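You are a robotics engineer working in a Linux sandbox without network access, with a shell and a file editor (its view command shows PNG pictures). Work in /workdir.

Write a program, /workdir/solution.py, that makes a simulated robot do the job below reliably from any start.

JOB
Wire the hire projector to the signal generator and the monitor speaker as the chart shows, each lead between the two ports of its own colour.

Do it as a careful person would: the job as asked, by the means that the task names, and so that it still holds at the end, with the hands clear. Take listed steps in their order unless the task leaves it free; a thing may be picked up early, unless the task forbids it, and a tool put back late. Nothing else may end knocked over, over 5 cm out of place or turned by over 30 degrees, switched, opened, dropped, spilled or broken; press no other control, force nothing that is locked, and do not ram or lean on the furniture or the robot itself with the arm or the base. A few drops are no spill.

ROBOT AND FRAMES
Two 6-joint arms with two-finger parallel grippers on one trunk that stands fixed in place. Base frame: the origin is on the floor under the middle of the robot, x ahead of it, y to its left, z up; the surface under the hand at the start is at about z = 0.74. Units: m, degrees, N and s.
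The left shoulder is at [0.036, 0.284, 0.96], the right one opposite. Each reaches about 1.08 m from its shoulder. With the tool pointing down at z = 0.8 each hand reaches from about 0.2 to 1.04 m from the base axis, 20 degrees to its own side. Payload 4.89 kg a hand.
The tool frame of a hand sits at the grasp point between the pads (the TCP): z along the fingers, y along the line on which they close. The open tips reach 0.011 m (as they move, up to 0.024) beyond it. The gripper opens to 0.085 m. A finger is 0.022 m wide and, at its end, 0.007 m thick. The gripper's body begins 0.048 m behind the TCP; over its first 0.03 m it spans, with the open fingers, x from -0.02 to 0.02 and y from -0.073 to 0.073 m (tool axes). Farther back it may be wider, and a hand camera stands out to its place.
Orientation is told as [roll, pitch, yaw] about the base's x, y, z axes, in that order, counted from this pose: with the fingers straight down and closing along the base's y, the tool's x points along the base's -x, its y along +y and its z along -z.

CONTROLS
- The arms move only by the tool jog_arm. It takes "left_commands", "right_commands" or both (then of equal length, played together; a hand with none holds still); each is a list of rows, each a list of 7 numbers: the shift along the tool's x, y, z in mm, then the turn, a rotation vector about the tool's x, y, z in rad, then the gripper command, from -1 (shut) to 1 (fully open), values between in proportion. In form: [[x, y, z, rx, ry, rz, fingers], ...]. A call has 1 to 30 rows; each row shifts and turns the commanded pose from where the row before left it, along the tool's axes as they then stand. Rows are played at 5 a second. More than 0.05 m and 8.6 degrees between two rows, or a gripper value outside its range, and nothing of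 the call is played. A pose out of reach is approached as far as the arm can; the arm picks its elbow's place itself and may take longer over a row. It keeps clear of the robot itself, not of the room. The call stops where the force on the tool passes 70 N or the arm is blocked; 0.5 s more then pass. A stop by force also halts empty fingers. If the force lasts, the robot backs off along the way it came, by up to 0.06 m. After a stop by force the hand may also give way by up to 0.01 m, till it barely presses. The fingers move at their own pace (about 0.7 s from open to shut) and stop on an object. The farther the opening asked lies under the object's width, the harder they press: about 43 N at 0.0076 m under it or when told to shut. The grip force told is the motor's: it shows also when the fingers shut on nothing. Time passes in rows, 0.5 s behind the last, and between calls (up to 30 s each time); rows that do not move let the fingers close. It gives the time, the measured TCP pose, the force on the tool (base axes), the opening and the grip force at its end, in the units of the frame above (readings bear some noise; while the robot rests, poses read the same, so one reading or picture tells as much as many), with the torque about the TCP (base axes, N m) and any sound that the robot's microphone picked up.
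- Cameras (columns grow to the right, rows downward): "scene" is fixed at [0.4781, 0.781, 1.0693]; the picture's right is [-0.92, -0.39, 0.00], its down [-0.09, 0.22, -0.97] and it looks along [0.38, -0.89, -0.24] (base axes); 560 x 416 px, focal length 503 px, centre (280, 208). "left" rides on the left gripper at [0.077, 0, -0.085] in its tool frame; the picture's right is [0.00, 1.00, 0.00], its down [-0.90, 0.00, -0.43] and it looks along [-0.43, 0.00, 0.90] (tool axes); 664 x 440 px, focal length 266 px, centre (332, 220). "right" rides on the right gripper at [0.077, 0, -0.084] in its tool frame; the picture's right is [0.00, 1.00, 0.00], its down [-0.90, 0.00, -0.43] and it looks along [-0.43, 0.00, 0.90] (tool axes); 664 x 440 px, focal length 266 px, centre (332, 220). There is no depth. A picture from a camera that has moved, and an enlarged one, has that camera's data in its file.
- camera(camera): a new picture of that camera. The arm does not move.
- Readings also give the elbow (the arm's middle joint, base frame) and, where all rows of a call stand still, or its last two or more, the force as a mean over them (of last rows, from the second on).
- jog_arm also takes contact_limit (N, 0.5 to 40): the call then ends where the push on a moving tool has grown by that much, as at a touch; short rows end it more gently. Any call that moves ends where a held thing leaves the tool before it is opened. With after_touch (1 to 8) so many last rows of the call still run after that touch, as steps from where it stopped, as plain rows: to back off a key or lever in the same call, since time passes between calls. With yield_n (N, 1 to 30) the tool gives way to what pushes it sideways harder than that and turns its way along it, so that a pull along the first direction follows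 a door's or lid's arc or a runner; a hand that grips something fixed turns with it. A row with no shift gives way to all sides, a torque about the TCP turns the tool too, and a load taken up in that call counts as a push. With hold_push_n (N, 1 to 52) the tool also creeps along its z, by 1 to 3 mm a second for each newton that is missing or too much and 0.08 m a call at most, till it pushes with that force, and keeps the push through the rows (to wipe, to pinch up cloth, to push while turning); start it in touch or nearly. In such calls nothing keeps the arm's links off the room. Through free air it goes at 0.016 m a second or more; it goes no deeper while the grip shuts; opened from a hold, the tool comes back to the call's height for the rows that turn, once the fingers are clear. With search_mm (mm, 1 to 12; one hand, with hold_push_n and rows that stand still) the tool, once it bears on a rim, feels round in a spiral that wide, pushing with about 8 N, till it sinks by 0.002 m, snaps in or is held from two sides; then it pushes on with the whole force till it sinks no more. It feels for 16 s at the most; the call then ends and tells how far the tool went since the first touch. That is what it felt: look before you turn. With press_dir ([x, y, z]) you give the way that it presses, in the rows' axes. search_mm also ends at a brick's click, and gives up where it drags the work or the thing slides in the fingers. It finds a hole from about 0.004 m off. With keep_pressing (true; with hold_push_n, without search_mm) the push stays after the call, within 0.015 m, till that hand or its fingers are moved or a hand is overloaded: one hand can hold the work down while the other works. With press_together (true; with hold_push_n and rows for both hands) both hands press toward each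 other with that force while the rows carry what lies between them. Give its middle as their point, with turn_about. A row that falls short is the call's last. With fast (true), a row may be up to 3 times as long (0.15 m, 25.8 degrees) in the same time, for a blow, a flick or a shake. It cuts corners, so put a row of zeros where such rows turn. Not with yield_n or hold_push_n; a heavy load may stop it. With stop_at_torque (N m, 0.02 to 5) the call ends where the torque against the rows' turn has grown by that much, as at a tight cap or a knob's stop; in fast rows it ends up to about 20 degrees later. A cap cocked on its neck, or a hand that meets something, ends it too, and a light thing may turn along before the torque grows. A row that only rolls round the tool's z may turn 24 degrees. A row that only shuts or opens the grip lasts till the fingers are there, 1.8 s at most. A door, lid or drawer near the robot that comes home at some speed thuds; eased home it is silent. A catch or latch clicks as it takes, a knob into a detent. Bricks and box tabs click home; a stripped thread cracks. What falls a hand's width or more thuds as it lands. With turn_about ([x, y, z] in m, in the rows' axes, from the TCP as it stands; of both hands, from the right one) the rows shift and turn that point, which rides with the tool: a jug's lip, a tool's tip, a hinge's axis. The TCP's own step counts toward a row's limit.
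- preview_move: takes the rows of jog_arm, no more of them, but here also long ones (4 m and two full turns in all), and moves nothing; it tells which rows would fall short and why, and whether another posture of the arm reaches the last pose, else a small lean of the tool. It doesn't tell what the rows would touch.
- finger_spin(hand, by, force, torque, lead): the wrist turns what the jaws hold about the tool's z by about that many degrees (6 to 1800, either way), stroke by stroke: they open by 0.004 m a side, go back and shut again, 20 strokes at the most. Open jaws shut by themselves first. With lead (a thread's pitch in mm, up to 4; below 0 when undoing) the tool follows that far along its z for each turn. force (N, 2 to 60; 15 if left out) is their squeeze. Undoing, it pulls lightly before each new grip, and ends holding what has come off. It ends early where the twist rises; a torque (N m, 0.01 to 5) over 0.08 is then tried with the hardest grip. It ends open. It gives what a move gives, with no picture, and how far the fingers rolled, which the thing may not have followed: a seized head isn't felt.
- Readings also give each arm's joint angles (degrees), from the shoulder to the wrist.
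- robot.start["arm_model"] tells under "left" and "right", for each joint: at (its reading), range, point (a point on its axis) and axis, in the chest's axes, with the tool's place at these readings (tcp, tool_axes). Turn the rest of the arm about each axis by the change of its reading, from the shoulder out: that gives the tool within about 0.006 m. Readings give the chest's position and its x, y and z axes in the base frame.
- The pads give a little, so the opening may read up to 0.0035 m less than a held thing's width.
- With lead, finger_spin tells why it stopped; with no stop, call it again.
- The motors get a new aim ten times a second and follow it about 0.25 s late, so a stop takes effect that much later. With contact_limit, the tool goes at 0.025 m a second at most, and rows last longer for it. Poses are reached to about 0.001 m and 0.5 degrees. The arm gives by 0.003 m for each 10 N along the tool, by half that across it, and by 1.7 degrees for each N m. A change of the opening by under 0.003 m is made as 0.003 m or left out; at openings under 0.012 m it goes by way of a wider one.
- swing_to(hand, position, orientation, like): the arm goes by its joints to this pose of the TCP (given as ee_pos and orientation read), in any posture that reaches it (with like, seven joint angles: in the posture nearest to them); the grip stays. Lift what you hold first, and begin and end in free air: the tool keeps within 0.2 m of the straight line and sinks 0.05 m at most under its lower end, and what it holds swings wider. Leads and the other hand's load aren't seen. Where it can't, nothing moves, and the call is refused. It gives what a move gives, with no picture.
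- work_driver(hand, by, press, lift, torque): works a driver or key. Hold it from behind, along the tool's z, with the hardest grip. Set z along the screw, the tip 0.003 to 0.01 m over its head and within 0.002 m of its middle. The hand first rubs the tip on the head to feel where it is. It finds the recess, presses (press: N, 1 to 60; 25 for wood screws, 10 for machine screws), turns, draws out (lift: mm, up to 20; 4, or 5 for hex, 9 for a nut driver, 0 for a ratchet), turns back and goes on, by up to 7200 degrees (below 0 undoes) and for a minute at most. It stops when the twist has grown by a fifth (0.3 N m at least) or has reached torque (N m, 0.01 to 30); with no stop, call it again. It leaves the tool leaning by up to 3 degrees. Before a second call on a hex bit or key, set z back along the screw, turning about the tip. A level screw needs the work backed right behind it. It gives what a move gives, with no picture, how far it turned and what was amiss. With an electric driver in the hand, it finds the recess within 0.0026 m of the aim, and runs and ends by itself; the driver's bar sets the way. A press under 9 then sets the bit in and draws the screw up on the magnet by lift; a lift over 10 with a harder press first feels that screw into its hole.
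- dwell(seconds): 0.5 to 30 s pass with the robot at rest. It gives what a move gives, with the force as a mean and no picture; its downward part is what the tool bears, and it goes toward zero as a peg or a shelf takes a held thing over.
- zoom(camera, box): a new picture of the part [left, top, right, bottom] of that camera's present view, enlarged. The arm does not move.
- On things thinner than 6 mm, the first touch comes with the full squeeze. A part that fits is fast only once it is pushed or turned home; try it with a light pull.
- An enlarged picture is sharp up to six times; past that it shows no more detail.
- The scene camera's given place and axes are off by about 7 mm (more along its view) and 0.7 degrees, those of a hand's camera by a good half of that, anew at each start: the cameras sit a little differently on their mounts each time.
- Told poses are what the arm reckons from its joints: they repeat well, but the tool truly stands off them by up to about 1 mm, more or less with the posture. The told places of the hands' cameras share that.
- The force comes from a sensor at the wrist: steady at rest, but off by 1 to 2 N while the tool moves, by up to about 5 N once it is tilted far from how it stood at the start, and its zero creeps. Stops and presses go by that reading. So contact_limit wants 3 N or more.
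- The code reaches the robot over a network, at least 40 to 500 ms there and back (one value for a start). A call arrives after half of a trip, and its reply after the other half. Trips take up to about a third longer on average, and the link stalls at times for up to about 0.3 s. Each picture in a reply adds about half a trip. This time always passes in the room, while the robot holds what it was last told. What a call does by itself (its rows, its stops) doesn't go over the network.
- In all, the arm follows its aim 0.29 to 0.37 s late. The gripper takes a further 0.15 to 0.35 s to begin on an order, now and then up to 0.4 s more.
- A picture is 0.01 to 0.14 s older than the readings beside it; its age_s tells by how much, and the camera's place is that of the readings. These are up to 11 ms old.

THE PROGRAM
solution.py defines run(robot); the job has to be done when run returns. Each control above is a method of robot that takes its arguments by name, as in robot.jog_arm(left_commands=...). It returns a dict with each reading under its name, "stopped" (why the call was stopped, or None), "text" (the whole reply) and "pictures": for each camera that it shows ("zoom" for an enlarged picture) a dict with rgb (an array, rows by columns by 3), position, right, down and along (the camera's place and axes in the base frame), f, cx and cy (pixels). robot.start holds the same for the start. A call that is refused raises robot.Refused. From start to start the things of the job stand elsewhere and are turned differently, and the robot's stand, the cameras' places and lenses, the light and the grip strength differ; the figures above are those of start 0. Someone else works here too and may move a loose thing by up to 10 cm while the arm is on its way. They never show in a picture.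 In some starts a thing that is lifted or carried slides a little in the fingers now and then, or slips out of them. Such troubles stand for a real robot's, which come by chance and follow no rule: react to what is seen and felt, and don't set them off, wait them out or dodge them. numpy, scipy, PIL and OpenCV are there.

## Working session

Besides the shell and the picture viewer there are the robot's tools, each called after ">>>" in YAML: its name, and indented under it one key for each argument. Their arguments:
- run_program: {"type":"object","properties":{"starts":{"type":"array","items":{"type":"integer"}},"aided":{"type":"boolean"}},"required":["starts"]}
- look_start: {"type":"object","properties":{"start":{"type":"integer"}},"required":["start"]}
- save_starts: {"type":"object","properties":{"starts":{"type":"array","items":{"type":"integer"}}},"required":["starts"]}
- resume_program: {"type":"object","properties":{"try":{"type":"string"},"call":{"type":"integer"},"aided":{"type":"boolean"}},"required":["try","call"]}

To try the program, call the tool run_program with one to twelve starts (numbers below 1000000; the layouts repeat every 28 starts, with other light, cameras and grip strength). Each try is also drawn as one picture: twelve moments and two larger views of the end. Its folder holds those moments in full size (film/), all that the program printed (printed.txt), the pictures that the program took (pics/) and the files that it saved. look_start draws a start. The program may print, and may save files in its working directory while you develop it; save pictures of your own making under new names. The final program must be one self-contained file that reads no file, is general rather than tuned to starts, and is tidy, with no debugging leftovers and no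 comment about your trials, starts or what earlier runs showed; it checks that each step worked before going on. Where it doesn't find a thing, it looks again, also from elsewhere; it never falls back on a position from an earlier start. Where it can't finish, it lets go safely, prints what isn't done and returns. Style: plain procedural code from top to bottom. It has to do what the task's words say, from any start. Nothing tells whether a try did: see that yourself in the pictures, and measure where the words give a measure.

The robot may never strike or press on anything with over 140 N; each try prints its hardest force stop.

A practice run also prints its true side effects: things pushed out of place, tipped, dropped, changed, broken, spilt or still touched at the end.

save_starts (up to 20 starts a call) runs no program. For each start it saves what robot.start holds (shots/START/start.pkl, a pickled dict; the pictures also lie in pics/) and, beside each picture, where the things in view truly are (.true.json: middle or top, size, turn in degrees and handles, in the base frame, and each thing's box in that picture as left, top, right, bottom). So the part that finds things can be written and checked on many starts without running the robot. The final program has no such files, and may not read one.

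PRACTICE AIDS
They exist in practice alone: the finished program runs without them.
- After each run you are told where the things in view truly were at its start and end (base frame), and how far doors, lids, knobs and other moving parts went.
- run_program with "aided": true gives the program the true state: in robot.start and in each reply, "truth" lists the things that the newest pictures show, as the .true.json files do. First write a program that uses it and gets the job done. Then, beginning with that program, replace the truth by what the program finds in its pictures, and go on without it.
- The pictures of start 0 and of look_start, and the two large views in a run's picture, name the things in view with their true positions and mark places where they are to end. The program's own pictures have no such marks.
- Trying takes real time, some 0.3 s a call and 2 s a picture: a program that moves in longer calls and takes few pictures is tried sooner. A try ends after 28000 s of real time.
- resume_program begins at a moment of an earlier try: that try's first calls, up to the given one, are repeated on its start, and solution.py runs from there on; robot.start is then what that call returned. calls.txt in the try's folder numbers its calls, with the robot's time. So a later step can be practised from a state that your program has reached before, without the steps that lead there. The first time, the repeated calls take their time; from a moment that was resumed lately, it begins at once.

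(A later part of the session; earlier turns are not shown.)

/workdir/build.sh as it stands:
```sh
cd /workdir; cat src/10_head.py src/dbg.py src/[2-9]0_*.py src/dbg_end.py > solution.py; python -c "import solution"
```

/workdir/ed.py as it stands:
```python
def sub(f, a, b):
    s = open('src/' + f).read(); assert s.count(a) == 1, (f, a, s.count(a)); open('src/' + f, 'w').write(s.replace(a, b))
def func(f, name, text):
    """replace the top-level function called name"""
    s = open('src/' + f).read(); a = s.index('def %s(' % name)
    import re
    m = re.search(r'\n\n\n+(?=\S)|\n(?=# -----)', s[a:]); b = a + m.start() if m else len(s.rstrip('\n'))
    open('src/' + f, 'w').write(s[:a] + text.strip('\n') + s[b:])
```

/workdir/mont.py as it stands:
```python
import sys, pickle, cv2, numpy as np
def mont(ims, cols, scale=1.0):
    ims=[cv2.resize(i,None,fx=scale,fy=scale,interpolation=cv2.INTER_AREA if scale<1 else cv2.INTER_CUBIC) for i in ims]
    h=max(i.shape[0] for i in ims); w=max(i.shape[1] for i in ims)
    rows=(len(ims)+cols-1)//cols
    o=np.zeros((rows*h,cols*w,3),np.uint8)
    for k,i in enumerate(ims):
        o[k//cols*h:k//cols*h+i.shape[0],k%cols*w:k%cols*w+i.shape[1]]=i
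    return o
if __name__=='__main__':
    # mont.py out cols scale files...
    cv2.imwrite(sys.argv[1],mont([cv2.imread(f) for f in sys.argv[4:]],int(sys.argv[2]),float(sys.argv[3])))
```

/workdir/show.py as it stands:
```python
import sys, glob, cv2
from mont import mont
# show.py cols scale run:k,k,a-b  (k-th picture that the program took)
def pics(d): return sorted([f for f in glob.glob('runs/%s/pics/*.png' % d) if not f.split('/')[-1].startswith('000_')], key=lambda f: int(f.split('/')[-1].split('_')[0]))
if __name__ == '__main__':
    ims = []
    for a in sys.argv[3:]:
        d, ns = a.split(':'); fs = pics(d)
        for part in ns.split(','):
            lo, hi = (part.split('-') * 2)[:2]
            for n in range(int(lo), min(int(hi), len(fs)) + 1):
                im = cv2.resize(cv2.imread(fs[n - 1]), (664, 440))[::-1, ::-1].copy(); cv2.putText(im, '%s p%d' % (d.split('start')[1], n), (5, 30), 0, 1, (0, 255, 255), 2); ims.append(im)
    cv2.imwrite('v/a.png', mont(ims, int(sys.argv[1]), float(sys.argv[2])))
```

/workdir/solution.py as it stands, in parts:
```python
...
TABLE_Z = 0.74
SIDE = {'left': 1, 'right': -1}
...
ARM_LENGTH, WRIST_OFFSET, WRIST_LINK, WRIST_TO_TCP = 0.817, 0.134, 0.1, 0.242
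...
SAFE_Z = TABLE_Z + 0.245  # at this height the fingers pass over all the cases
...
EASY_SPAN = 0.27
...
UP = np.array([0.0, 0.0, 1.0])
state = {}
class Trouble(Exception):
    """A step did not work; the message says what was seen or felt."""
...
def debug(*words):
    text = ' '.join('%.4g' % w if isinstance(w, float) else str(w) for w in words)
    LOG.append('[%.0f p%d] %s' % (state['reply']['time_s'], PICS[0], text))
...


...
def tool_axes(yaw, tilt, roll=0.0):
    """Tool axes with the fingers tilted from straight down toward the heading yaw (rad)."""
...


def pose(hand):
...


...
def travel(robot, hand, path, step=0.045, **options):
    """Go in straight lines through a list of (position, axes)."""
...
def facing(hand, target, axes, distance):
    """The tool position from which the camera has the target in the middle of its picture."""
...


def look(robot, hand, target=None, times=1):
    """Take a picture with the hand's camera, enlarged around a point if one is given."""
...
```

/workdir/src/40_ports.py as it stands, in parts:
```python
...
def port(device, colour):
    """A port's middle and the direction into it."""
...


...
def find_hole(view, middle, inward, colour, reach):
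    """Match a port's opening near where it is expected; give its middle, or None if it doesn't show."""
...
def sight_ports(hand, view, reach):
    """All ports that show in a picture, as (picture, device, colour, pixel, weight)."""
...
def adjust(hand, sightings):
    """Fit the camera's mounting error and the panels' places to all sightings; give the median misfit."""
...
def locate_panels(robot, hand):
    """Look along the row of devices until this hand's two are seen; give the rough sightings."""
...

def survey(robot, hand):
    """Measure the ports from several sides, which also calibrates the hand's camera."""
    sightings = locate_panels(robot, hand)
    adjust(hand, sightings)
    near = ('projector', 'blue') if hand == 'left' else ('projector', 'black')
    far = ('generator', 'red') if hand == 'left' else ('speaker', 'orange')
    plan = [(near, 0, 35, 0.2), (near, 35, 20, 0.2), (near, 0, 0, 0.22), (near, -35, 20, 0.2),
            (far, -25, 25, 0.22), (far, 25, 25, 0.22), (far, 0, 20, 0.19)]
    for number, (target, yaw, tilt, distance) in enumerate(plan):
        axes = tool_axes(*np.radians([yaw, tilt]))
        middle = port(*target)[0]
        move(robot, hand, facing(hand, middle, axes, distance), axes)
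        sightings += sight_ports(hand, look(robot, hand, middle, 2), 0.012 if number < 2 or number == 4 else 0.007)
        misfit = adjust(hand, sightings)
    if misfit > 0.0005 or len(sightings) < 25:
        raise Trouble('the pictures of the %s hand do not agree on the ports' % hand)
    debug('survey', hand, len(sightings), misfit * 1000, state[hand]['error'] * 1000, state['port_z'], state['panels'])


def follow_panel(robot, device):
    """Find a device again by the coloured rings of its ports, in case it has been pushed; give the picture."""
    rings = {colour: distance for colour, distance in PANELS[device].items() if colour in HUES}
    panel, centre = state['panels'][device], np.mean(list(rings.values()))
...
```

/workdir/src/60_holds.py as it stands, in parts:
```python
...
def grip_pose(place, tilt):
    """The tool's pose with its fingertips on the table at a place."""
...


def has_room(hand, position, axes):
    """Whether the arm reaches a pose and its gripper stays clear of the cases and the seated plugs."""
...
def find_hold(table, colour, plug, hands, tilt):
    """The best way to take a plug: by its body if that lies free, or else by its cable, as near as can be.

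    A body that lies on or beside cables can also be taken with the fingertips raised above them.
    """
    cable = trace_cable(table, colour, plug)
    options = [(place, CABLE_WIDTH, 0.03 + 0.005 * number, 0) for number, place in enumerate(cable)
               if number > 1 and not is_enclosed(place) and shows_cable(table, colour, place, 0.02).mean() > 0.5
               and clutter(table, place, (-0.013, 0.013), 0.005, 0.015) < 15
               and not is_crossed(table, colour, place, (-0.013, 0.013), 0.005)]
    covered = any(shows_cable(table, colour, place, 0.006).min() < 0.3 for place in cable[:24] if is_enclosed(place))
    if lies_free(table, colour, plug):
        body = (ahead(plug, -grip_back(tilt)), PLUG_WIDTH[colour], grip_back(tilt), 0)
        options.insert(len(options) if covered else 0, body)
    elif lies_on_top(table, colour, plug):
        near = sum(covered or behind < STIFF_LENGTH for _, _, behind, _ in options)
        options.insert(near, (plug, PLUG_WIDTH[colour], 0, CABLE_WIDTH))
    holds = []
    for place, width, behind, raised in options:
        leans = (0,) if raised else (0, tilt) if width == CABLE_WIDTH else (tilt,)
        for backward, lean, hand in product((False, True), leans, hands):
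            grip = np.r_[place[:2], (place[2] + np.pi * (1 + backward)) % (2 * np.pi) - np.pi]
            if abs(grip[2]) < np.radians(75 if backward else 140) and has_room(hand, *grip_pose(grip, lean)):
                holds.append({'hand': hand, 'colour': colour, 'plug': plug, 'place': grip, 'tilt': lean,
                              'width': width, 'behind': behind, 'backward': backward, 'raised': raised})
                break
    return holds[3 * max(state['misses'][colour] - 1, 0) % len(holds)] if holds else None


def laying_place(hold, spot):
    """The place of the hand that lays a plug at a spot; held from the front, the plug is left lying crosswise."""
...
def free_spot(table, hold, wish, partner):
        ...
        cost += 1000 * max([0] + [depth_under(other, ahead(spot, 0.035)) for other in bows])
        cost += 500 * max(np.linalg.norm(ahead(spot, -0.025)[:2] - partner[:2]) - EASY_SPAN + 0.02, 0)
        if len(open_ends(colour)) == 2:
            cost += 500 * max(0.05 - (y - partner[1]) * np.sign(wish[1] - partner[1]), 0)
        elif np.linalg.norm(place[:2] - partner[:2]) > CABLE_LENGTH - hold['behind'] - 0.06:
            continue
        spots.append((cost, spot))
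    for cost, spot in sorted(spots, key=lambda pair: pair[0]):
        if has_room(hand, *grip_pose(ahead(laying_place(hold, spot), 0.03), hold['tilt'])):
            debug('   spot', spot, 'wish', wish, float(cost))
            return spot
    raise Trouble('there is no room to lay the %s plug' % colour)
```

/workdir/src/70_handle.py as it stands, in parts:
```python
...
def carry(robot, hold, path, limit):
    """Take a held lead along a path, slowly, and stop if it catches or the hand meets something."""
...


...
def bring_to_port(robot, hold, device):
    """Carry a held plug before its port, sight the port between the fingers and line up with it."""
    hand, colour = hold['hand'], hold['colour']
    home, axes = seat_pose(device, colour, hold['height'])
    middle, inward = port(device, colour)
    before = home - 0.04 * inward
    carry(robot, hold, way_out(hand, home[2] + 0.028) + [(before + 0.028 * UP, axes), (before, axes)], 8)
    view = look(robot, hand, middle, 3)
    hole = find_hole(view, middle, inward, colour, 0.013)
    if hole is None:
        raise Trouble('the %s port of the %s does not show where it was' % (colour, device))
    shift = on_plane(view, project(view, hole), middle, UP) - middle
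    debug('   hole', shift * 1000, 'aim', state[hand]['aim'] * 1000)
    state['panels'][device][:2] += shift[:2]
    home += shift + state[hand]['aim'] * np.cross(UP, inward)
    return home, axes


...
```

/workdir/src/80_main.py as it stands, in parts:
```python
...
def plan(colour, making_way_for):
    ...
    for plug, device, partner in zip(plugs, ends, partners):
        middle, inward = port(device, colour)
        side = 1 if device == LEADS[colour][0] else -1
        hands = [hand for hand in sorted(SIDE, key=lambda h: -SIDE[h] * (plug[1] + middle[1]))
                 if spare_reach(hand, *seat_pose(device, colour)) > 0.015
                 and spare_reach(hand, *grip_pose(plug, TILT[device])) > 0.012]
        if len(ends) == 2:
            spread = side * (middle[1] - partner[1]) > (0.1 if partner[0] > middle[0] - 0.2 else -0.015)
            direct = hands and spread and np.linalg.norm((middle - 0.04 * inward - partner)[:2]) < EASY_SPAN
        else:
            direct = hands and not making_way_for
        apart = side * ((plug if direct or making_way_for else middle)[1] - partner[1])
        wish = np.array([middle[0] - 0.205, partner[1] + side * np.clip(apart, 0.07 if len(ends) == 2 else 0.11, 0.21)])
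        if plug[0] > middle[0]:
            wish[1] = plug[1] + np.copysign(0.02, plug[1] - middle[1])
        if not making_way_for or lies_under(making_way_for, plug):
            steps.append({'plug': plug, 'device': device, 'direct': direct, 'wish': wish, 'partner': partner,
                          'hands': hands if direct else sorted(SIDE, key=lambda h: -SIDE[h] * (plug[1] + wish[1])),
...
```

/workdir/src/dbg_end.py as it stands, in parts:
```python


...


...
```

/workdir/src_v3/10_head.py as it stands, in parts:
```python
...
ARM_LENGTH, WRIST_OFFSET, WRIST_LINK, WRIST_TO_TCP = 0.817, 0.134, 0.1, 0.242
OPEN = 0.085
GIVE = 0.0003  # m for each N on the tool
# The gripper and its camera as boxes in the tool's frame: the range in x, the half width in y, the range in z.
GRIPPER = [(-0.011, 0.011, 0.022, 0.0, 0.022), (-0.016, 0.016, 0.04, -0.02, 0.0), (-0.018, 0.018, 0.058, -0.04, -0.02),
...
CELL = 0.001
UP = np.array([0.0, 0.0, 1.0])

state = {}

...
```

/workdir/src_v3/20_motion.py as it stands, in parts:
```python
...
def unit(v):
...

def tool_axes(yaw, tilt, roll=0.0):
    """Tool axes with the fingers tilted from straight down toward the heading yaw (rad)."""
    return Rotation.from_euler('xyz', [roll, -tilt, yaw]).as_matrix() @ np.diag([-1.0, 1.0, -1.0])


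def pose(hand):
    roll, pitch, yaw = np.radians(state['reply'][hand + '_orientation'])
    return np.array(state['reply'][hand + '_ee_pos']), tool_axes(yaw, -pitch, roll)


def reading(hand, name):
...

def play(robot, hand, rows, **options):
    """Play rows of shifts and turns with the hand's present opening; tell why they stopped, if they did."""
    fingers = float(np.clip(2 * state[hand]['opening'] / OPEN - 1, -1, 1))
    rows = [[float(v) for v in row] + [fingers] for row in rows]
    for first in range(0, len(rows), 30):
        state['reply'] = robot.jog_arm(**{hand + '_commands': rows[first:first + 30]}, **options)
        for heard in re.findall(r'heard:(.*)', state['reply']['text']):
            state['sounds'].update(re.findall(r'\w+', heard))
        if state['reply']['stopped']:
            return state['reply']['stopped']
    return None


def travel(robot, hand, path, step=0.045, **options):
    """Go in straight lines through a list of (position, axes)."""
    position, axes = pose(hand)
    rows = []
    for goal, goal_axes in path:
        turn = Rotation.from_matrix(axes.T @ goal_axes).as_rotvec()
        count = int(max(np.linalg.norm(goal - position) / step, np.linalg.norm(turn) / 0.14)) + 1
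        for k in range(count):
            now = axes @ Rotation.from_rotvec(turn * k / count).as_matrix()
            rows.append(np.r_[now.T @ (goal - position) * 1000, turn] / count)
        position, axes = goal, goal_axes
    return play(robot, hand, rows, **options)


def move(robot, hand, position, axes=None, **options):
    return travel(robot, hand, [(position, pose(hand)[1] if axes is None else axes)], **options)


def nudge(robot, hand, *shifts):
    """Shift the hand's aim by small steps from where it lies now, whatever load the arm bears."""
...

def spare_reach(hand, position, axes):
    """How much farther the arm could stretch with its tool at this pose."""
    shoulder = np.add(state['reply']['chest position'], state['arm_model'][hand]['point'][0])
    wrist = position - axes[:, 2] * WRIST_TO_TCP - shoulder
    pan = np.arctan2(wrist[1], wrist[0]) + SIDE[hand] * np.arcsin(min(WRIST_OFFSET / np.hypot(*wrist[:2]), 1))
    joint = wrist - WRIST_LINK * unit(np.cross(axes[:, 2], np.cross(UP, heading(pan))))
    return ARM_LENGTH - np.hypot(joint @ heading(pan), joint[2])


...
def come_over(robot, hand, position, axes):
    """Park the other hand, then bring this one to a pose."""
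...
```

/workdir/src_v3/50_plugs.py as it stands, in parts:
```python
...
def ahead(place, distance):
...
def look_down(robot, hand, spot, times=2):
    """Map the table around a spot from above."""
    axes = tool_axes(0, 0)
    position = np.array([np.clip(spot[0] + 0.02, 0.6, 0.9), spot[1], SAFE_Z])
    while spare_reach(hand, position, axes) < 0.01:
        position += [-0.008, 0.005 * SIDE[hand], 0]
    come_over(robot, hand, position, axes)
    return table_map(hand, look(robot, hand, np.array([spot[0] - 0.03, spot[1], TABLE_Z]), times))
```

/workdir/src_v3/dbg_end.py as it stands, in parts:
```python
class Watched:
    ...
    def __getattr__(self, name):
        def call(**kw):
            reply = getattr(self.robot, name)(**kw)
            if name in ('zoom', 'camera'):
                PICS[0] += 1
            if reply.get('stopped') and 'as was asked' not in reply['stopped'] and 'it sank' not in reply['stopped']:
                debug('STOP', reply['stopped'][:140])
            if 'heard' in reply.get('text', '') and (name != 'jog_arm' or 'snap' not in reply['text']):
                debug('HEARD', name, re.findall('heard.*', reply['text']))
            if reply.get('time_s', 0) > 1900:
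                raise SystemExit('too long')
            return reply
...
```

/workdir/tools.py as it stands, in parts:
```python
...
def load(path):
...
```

View /workdir/v/a.png

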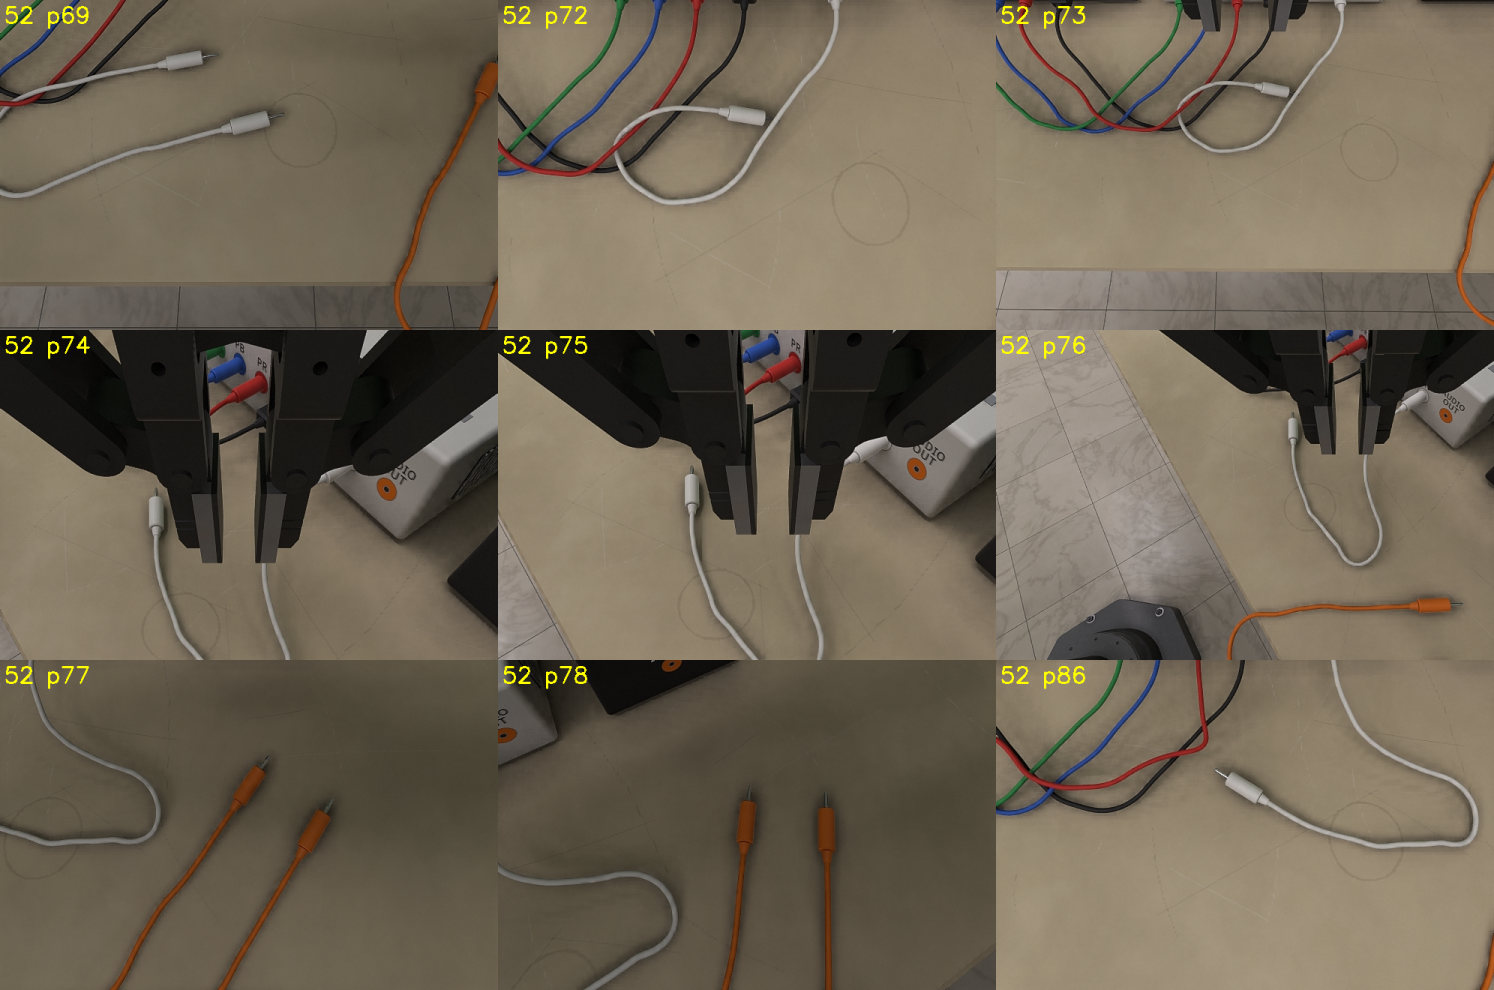

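```bash
cd /workdir; awk '$2>690 && $2<768' runs/020_start52/calls.txt | tr '\n' ';'; python - <<'E'
import show, json
fs = show.pics('020_start52')
for n in range(73, 82):
    d = json.load(open(fs[n-1][:-4] + '.json')); print(n, fs[n-1][-22:], [round(v, 3) for v in d['position']], [round(v, 2) for v in d['along']], [round(v, 2) for v in d['right']])
E
```

```text
386 691.5 s jog_arm;387 692.5 s jog_arm;388 694.1 s jog_arm;389 706.8 s jog_arm;390 708.4 s jog_arm;391 709.8 s jog_arm;392 711.1 s jog_arm;393 712.5 s jog_arm;394 712.6 s zoom;395 713.8 s jog_arm;396 713.9 s zoom;397 715.1 s jog_arm;398 715.2 s zoom;399 716.5 s jog_arm;400 719.1 s jog_arm;401 719.2 s zoom;402 720.6 s jog_arm;403 722.9 s jog_arm;404 723.0 s zoom;405 724.2 s jog_arm;406 731.0 s jog_arm;407 737.8 s jog_arm;408 744.6 s jog_arm;409 750.0 s jog_arm;410 752.4 s jog_arm;411 753.4 s jog_arm;412 753.6 s zoom;413 755.2 s jog_arm;414 758.6 s jog_arm;415 758.7 s zoom;416 762.1 s jog_arm;417 765.8 s jog_arm;418 766.0 s zoom;419 767.9 s jog_arm;73 rt52/pics/429_zoom.png [0.639, -0.017, 1.07] [0.43, -0.0, -0.9] [-0.0, 1.0, -0.0]
74 rt52/pics/440_zoom.png [0.665, -0.261, 1.012] [0.26, 0.35, -0.9] [-0.8, 0.6, 0.0]
75 rt52/pics/442_zoom.png [0.664, -0.26, 1.021] [0.26, 0.34, -0.9] [-0.8, 0.6, -0.01]
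76 rt52/pics/444_zoom.png [0.662, -0.258, 1.032] [0.26, 0.34, -0.9] [-0.8, 0.6, -0.01]
77 rt52/pics/448_zoom.png [0.678, -0.308, 1.068] [0.43, 0.0, -0.9] [-0.01, 1.0, 0.0]
78 rt52/pics/451_zoom.png [0.648, -0.269, 1.053] [0.56, -0.25, -0.79] [0.47, 0.88, 0.05]
79 rt52/pics/459_zoom.png [0.658, -0.255, 1.06] [0.27, 0.33, -0.9] [-0.8, 0.6, -0.02]
80 rt52/pics/463_zoom.png [0.783, 0.227, 1.07] [0.43, -0.01, -0.9] [0.0, 1.0, -0.01]
81 rt52/pics/466_zoom.png [0.645, -0.034, 1.013] [0.71, 0.01, -0.7] [-0.0, 1.0, 0.01]
```

```bash
cd /workdir; sh build.sh; cat >> solution.py <<'E'

def run(robot):
    state.update(reply=robot.start, sounds=set(), left={'opening': 0.012}, right={'opening': 0.023})
    print(robot.start['text'])
    p, a = pose('left')
    travel(robot, 'left', [(np.r_[p[:2], SAFE_Z], a), (np.array([0.86, -0.08, SAFE_Z]), tool_axes(0, 0))])
    print(state['reply']['text'])
    print([k for k in state['reply']])
E
```

```text
(no output)
```

>>> resume_program:
  try: "020_start52"
  call: 392

```text
start 52: the program ran to its end; ended at 713 s after 1 calls; force stops 0; side effects: none; picture: runs/023_start52/film.png
truly, at the start (base frame, m): green lead middle [0.715, -0.017, 0.743]; green plug middle [0.822, 0.038, 0.746], turned -77.0 degrees; green plug middle [0.835, -0.02, 0.746], turned -77.0 degrees; blue lead middle [0.645, 0.302, 0.743]; blue plug middle [0.764, 0.314, 0.746], turned -98.0 degrees; blue plug middle [0.755, 0.255, 0.746], turned -98.0 degrees; red lead middle [0.691, -0.097, 0.744]; red plug middle [0.809, -0.084, 0.746], turned -91.0 degrees; red plug middle [0.804, -0.131, 0.746], turned -96.0 degrees; black lead middle [0.675, 0.135, 0.743]; black plug middle [0.784, 0.18, 0.746], turned -82.0 degrees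; black plug middle [0.792, 0.12, 0.746], turned -82.0 degrees; white lead middle [0.673, -0.144, 0.744]; white plug middle [0.784, -0.186, 0.746], turned -123.0 degrees; white plug middle [0.752, -0.234, 0.746], turned -128.0 degrees; orange lead middle [0.625, -0.267, 0.743]
truly, at the end (base frame, m): green lead middle [0.771, 0.175, 0.763]; green plug middle [0.869, 0.294, 0.782], turned -90.0 degrees; green plug middle [0.868, 0.054, 0.782], turned -91.0 degrees; blue lead middle [0.771, 0.143, 0.762]; blue plug middle [0.869, 0.262, 0.782], turned -89.0 degrees; blue plug middle [0.868, 0.022, 0.782], turned -91.0 degrees; red lead middle [0.777, 0.09, 0.769]; red plug middle [0.869, 0.23, 0.782], turned -88.0 degrees; red plug middle [0.868, -0.011, 0.782], turned -89.0 degrees; black lead middle [0.772, 0.071, 0.761]; black plug middle [0.866, 0.19, 0.782], turned -89.0 degrees; black plug middle [0.865, -0.05, 0.782], turned -91.0 degrees; white lead middle [0.737, -0.163, 0.755]; white plug middle [0.738, -0.048, 0.746], turned -31.0 degrees; white plug middle [0.868, -0.126, 0.782], turned -90.0 degrees; orange lead middle [0.625, -0.267, 0.743]
time_s: 711.1
left_ee_pos: [0.7122, -0.2018, 0.8267]
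left_orientation: [0.1, -0.1, 53.1]
left_force: [1.2, -0.6, -0.7]
left_wrist_torque: [0.1, 0.16, 0.0]
left_finger_gap: 0.0112
left_gripper_force: 0.1
left_joint angles: [35.1, 70.7, 0.0, 24.0, 94.5, 90.1, 88.2]
left_elbow: [0.384, 0.184, 1.1008]
right_ee_pos: [0.5507, -0.5006, 1.0395]
right_orientation: [0.0, -0.1, 0.3]
right_force: [-1.0, 0.1, -0.9]
right_wrist_torque: [-0.03, -0.14, 0.02]
right_finger_gap: 0.0208
right_gripper_force: 0.1
right_joint angles: [-25.0, 0.0, 0.0, 105.3, 105.5, 90.0, -25.3]
right_elbow: [0.0631, -0.4139, 1.385]
left joints allow a turn about the tool's z of: [260.0, -80.0]
chest position: [-0.0, 0.0, 0.9601]
chest axes: [[1.0, 0.0, 0.0], [0.0, 1.0, 0.0], [0.0, 0.0, 1.0]]
time_s: 712.5
left_ee_pos: [0.7116, -0.2006, 0.9268]
left_orientation: [0.0, -0.1, 53.1]
left_force: [0.9, -0.7, 0.2]
left_wrist_torque: [0.11, 0.12, -0.01]
left_finger_gap: 0.0112
left_gripper_force: 0.1
left_joint angles: [35.1, 74.6, 0.0, 1.1, 75.8, 90.1, 88.2]
left_elbow: [0.391, 0.179, 1.0731]
left hand out of reach, approached as far as the arm can: row 3 (row 3: joint 3 at its end (1 is at the shoulder); short by 0.019 m and 0.0 degrees)
right_ee_pos: [0.5507, -0.5005, 1.0395]
right_orientation: [0.0, -0.2, 0.3]
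right_force: [-0.5, -0.1, -0.8]
right_wrist_torque: [0.01, -0.07, 0.0]
right_finger_gap: 0.0208
right_gripper_force: 0.1
right_joint angles: [-25.0, 0.0, 0.0, 105.3, 105.5, 90.0, -25.3]
right_elbow: [0.0631, -0.4139, 1.385]
left joints allow a turn about the tool's z of: [260.0, -80.0]
chest position: [-0.0, 0.0, 0.9601]
chest axes: [[1.0, 0.0, 0.0], [0.0, 1.0, 0.0], [0.0, 0.0, 1.0]]
['stopped', 'text', 'time_s', 'left_ee_pos', 'left_orientation', 'left_force', 'left_wrist_torque', 'left_finger_gap', 'left_gripper_force', 'left_joint angles', 'left_elbow', 'left hand out of reach, approached as far as the arm can', 'right_ee_pos', 'right_orientation', 'right_force', 'right_wrist_torque', 'right_finger_gap', 'right_gripper_force', 'right_joint angles', 'right_elbow', "left joints allow a turn about the tool's z of", 'chest position', 'chest axes', 'pictures']
```

```bash
cd /workdir; cat > e1.py <<'E'
from ed import *
sub('20_motion.py', '''        if state['reply']['stopped']:
            return state['reply']['stopped']
    return None
''', '''        if state['reply']['stopped']:
            return state['reply']['stopped']
        if 'short by' in state['reply']['text']:
            debug('SHORT', re.findall('.*short by.*', state['reply']['text']))
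            return 'the arm fell short of its aim'
    return None
''')
func('20_motion.py', 'go', '''
def overhead(hand, position, axes):
    """The point at a safe height over a position, drawn toward the shoulder as far as the arm's reach asks."""
    point = np.r_[position[:2], max(position[2], SAFE_Z)]
    while spare_reach(hand, point, axes) < 0.01:
        point[:2] += 0.005 * unit(shoulder(hand)[:2] - point[:2])
    return point


def go(robot, hand, position, axes):
    """Take the empty hand up, over the cases and down to a pose."""
    now, now_axes = pose(hand)
    if np.linalg.norm(position - now) > 0.002:
        path = [(overhead(hand, now, now_axes), now_axes), (overhead(hand, position, axes), axes), (position, axes)]
        stopped = travel(robot, hand, path)
        if stopped:
            raise Trouble('the %s hand was stopped on its way: %s' % (hand, stopped))
''')
sub('20_motion.py', '''def spare_reach(hand, position, axes):
    """How much farther the arm could stretch with its tool at this pose."""
    shoulder = np.add(state['reply']['chest position'], state['arm_model'][hand]['point'][0])
    wrist = position - axes[:, 2] * WRIST_TO_TCP - shoulder
''', '''def shoulder(hand):
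    return np.add(state['reply']['chest position'], state['arm_model'][hand]['point'][0])


def spare_reach(hand, position, axes):
    """How much farther the arm could stretch with its tool at this pose."""
    wrist = position - axes[:, 2] * WRIST_TO_TCP - shoulder(hand)
''')
sub('50_plugs.py', '''    position = np.array([np.clip(spot[0] + 0.02, 0.6, 0.9), spot[1], SAFE_Z])
    while spare_reach(hand, position, axes) < 0.01:
        position += [-0.008, 0.005 * SIDE[hand], 0]
    come_over(robot, hand, position, axes)
''', '''    come_over(robot, hand, overhead(hand, [np.clip(spot[0] + 0.02, 0.6, 0.9), spot[1], TABLE_Z], axes), axes)
''')
sub('60_holds.py', '''        if has_room(hand, *grip_pose(ahead(laying_place(hold, spot), 0.03), hold['tilt'])):
''', '''        if all(has_room(hand, *grip_pose(ahead(laying_place(hold, spot), way), hold['tilt'])) for way in (0, 0.03)):
''')
sub('80_main.py', '''            direct = hands and spread and np.linalg.norm((middle - 0.04 * inward - partner)[:2]) < EASY_SPAN
''', '''            trails_partner = np.linalg.norm((middle - 0.04 * inward - partner)[:2]) > EASY_SPAN
            turned_away = side * np.sin(plug[2]) < -0.8
            direct = hands and spread and (turned_away or not trails_partner)
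''')
sub('70_handle.py', '''    view = look(robot, hand, middle, 3)
    hole = find_hole(view, middle, inward, colour, 0.013)
    if hole is None:
        raise''', '''    for aside in (0.003, -0.003, 0):
        view = look(robot, hand, middle, 3)
        hole = find_hole(view, middle, inward, colour, 0.013)
        if hole is not None:
            break
        carry(robot, hold, [(before + aside * np.cross(UP, inward), axes)], 8)
    else:
        raise''')
func('40_ports.py', 'survey', '''
def survey(robot, hand):
    """Measure the ports from several sides, which also calibrates the hand's camera."""
    near = ('projector', 'blue') if hand == 'left' else ('projector', 'black')
    far = ('generator', 'red') if hand == 'left' else ('speaker', 'orange')
    looks = [(near, 0, 35, 0.2, 0.012), (near, 35, 20, 0.2, 0.012), (near, 0, 0, 0.22, 0.007), (near, -35, 20, 0.2, 0.007),
             (far, -25, 25, 0.22, 0.012), (far, 25, 25, 0.22, 0.007), (far, 0, 20, 0.19, 0.007)]
    for farther in (0, 0.02, 0.04):
        state[hand]['error'] = np.zeros(6)
        sightings = locate_panels(robot, hand)
        adjust(hand, sightings)
        for target, yaw, tilt, distance, reach in looks:
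            axes = tool_axes(*np.radians([yaw, tilt]))
            middle = port(*target)[0]
            move(robot, hand, facing(hand, middle, axes, distance + farther), axes)
            sightings += sight_ports(hand, look(robot, hand, middle, 2), reach)
            misfit = adjust(hand, sightings)
        debug('survey', hand, len(sightings), misfit * 1000, state[hand]['error'] * 1000, state['port_z'], state['panels'])
        if misfit < 0.0005 and len(sightings) >= 25:
            return
    raise Trouble('the pictures of the %s hand do not agree on the ports' % hand)
''')
E
python e1.py; sh build.sh; python - <<'E'
from solution import *
import pickle
s = pickle.load(open('shots/0/start.pkl', 'rb')); state.update(reply=s, arm_model=s['arm_model'])
print(spare_reach('left', np.array([0.7116, -0.2006, 0.9268]), tool_axes(0.927, 0)), overhead('left', np.array([0.7116, -0.2006, 0.83]), tool_axes(0.927, 0)))
E
grep -h survey runs/0[12]*/log.txt | awk '{print $4, $5}' | sort | uniq -c | tr '\n' ';'
```

```text
4.5261755529435455e-05 [ 0.6899 -0.1799  0.985 ]
      1 35 0.0603;      1 36 0.03829;      1 36 0.04282;      1 36 0.0492;      1 36 0.05037;      1 36 0.05308;      1 36 0.06531;      1 36 0.06626;      1 36 0.09338;      1 37 0.03067;      1 37 0.04662;      1 37 0.0527;      1 37 0.06203;      1 37 0.07029;      1 37 0.086;      1 38 0.03157;      1 38 0.03967;      1 38 0.04279;      1 38 0.04871;      1 38 0.04916;      1 38 0.05159;      1 38 0.05391;      1 38 0.1006;      1 40 0.05588;      1 40 0.06912;      1 41 0.04149;      1 43 0.05963;      1 44 0.04773;      1 45 0.04098;      1 45 0.05618;      1 45 0.06634;      1 45 0.1049;      1 45 0.118;      1 46 0.0339;      1 46 0.03586;      1 46 0.03724;      1 46 0.03738;      1 46 0.04701;      1 46 0.06312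;      1 46 0.0648;      1 46 0.06898;      1 47 0.02629;      1 47 0.04804;      1 47 0.05247;      1 47 0.06989;      1 48 0.07403;      1 48 0.07484;      1 48 0.07984;      1 49 0.03373;      1 49 0.03967;      1 49 0.0585;      1 49 0.06184;      1 left 41;      1 left 43;      5 left 44;      9 left 45;      6 left 46;      5 left 47;      3 left 48;      2 left 49;      1 right 35;      7 right 36;     14 right 37;      9 right 38;      1 right 41;
```

```bash
cd /workdir; python - <<'E'
import pickle
s = pickle.load(open('shots/0/start.pkl', 'rb'))
for h in ('left', 'right'): print(s['arm_model'][h]['range'], s['arm_model'][h]['at'], s['arm_model'][h]['point'][0])
print([l for l in s['text'].split('\n') if 'allow' in l])
E
grep -h " step " runs/0{17,18,19,20}_*/log.txt | python -c "
import sys,re
for l in sys.stdin:
    m=re.search(r'array\(\[(.*?)\]',l); v=[float(x) for x in m[1].split(',')]
    if abs(v[2])>1.65: print(v, l.split(')',2)[2].strip()[:60])"
```

```text
[[-170.0, 170.0], [-95.0, 112.0], [0.0, 0.0], [2.0, 164.0], [-66.0, 273.0], [-170.0, 170.0], [-175.0, 175.0]] [9.8, 12.95, 0.0, 85.81, 98.77, 90.03, 9.83] [0.06, 0.42, 0.0]
[[-170.0, 170.0], [-95.0, 112.0], [0.0, 0.0], [2.0, 164.0], [-66.0, 273.0], [-170.0, 170.0], [-175.0, 175.0]] [-7.21, 7.16, 0.0, 91.69, 98.89, 89.98, -7.18] [0.06, -0.42, 0.0]
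[]
[0.6682, 0.1792, 1.7572] ('left', 0.012, 0.007997038133351213, False)
[0.7415, 0.1015, 1.735] ('left', 0.004, 0.095, True)
[0.6695, 0.0336, 1.6858] ('left', 0.012, 0.007997038133351213, False)
[0.7232, 0.2766, -1.9135] ('left', 0.012, 0.007997038133351213, True)
[0.672, 0.2568, -2.8742] ('left', 0.012, 0.007997038133351213, True)
[0.6456, 0.3007, 2.8607] ('left', 0.012, 0.007997038133351213, True)
[0.6733, 0.2496, -2.2804] ('left', 0.012, 0.007997038133351213, True)
[0.6454, 0.2903, -3.1786] ('left', 0.012, 0.007997038133351213, True)
[0.6717, 0.249, -2.2649] ('left', 0.012, 0.007997038133351213, True)
[0.6451, 0.2897, -3.1417] ('left', 0.012, 0.007997038133351213, True)
[0.6705, 0.2493, -2.2488] ('left', 0.012, 0.007997038133351213, True)
[0.6466, 0.2896, -3.1093] ('left', 0.012, 0.007997038133351213, True)
[0.6719, 0.2469, -2.9679] ('left', 0.012, 0.007997038133351213, True)
[0.6547, 0.2004, 1.7756] ('left', 0.012, 0.007997038133351213, False)
[0.7025, -0.169, 1.8571] ('right', 0.012, 0.007997038133351213, False)
[0.6734, -0.0211, 1.9729] ('left', 0.012, 0.007997038133351213, False)
[0.6928, 0.0141, 1.6864] ('left', 0.012, 0.007997038133351213, False)
[0.6981, 0.1782, 1.9171] ('left', 0.021, 0.007997038133351213, False)
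[0.6827, 0.2395, -1.9914] ('left', 0.012, 0.007997038133351213, False)
[0.6597, 0.1879, 1.7069] ('left', 0.012, 0.007997038133351213, False)
[0.6212, 0.0893, 2.0556] ('left', 0.012, 0.007997038133351213, False, 0)
[0.6526, 0.0969, 1.8716] ('left', 0.012, 0.007997038133351213, False, 0)
[0.696, -0.0382, 1.9374] ('left', 0.012, 0.007997038133351213, False, 0)
[0.761, -0.0504, -1.7275] ('left', 0.004, 0.155, False, 0)
[0.6414, 0.1503, 1.8189] ('left', 0.012, 0.007997038133351213, False, 0)
```

```bash
cd /workdir; cat > e1.py <<'E'
from ed import *
func('20_motion.py', 'tool_axes', '''
def tool_axes(yaw, tilt, roll=0.0):
    """Tool axes with the fingers tilted from straight down toward the heading yaw (rad)."""
    return Rotation.from_euler('xyz', [roll, -tilt, yaw]).as_matrix() @ FINGERS_DOWN


def tool_angles(axes):
    roll, pitch, yaw = Rotation.from_matrix(axes @ FINGERS_DOWN).as_euler('xyz')
    return np.array([yaw, -pitch, roll])
''')
sub('10_head.py', "UP = np.array([0.0, 0.0, 1.0])\n", "UP = np.array([0.0, 0.0, 1.0])\nFINGERS_DOWN = np.diag([-1.0, 1.0, -1.0])\n")
func('20_motion.py', 'play', '''
def play(robot, hand, rows, **options):
    """Play rows of shifts and turns with the hand's present opening; tell why they stopped, if they did."""
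    fingers = float(np.clip(2 * state[hand]['opening'] / OPEN - 1, -1, 1))
    rows = [[float(v) for v in row] + [fingers] for row in rows]
    state['reply'] = robot.jog_arm(**{hand + '_commands': rows}, **options)
    for heard in re.findall(r'heard:(.*)', state['reply']['text']):
        state['sounds'].update(re.findall(r'\\w+', heard))
    return state['reply']['stopped']
''')
func('20_motion.py', 'travel', '''
def travel(robot, hand, path, step=0.045, **options):
    """Go in straight lines through a list of (position, axes); tell why that ended early, if it did."""
    poses = [pose(hand)]
    for goal, goal_axes in path:
        start, end = np.r_[poses[-1][0], tool_angles(poses[-1][1])], np.r_[goal, tool_angles(goal_axes)]
        count = int(max(np.linalg.norm((end - start)[:3]) / step, np.linalg.norm((end - start)[3:]) / 0.14)) + 1
        poses += [(between[:3], tool_axes(*between[3:])) for between in np.linspace(start, end, count + 1)[1:]]
    for first in range(0, len(poses) - 1, MOST_ROWS):
        part = poses[first:first + MOST_ROWS + 1]
        stopped = play(robot, hand, [np.r_[(there - here) @ axes * 1000, Rotation.from_matrix(axes.T @ turned).as_rotvec()]
                                     for (here, axes), (there, turned) in zip(part, part[1:])], **options)
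        if stopped:
            return stopped
        if np.linalg.norm(pose(hand)[0] - part[-1][0]) > 0.008 or np.linalg.norm(pose(hand)[1] - part[-1][1]) > 0.1:
            debug('SHORT', pose(hand)[0] - part[-1][0], state['reply']['text'])
            return 'the arm fell short of its aim'
    return None
''')
sub('10_head.py', "OPEN = 0.085\n", "OPEN = 0.085\nMOST_ROWS = 30\n")
sub('60_holds.py', "75 if backward else 140", "75 if backward else 135")
sub('dbg_end.py', "            if reply.get('time_s', 0) > 1900:", "            if 'short by' in reply.get('text', ''):\n                debug('REACH', re.findall('.*short by.*', reply['text']))\n            if reply.get('time_s', 0) > 2200:")
E
python e1.py; sh build.sh; python - <<'E'
from solution import *
import pickle
s = pickle.load(open('shots/0/start.pkl', 'rb')); state.update(reply=s, arm_model=s['arm_model'], left={'opening':0.02}, sounds=set())
class R:
    def jog_arm(self, left_commands, **k):
        p, a = pose('left')
        for r in left_commands:
            assert np.linalg.norm(r[:3]) < 50 and np.linalg.norm(r[3:6]) < 0.15
            p = p + a @ r[:3] / 1000; a = a @ Rotation.from_rotvec(r[3:6]).as_matrix()
        y, t, ro = np.degrees(tool_angles(a)); print(len(left_commands), p, y, t, ro)
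        return dict(s, left_ee_pos=p, left_orientation=[ro, -t, y], stopped=None)
print(travel(R(), 'left', [(np.array([0.7, 0.1, 0.9]), tool_axes(2.3, 0.26)), (np.array([0.7, -0.1, 0.9]), tool_axes(-1.8, 0.4))]))
E
```

```text
30 [0.7    0.0133 0.9   ] 29.984791278513075 18.372846630528386 3.1805546814635168e-15
17 [ 0.7 -0.1  0.9] -103.13240312354817 22.91831180523291 0.0
None
```

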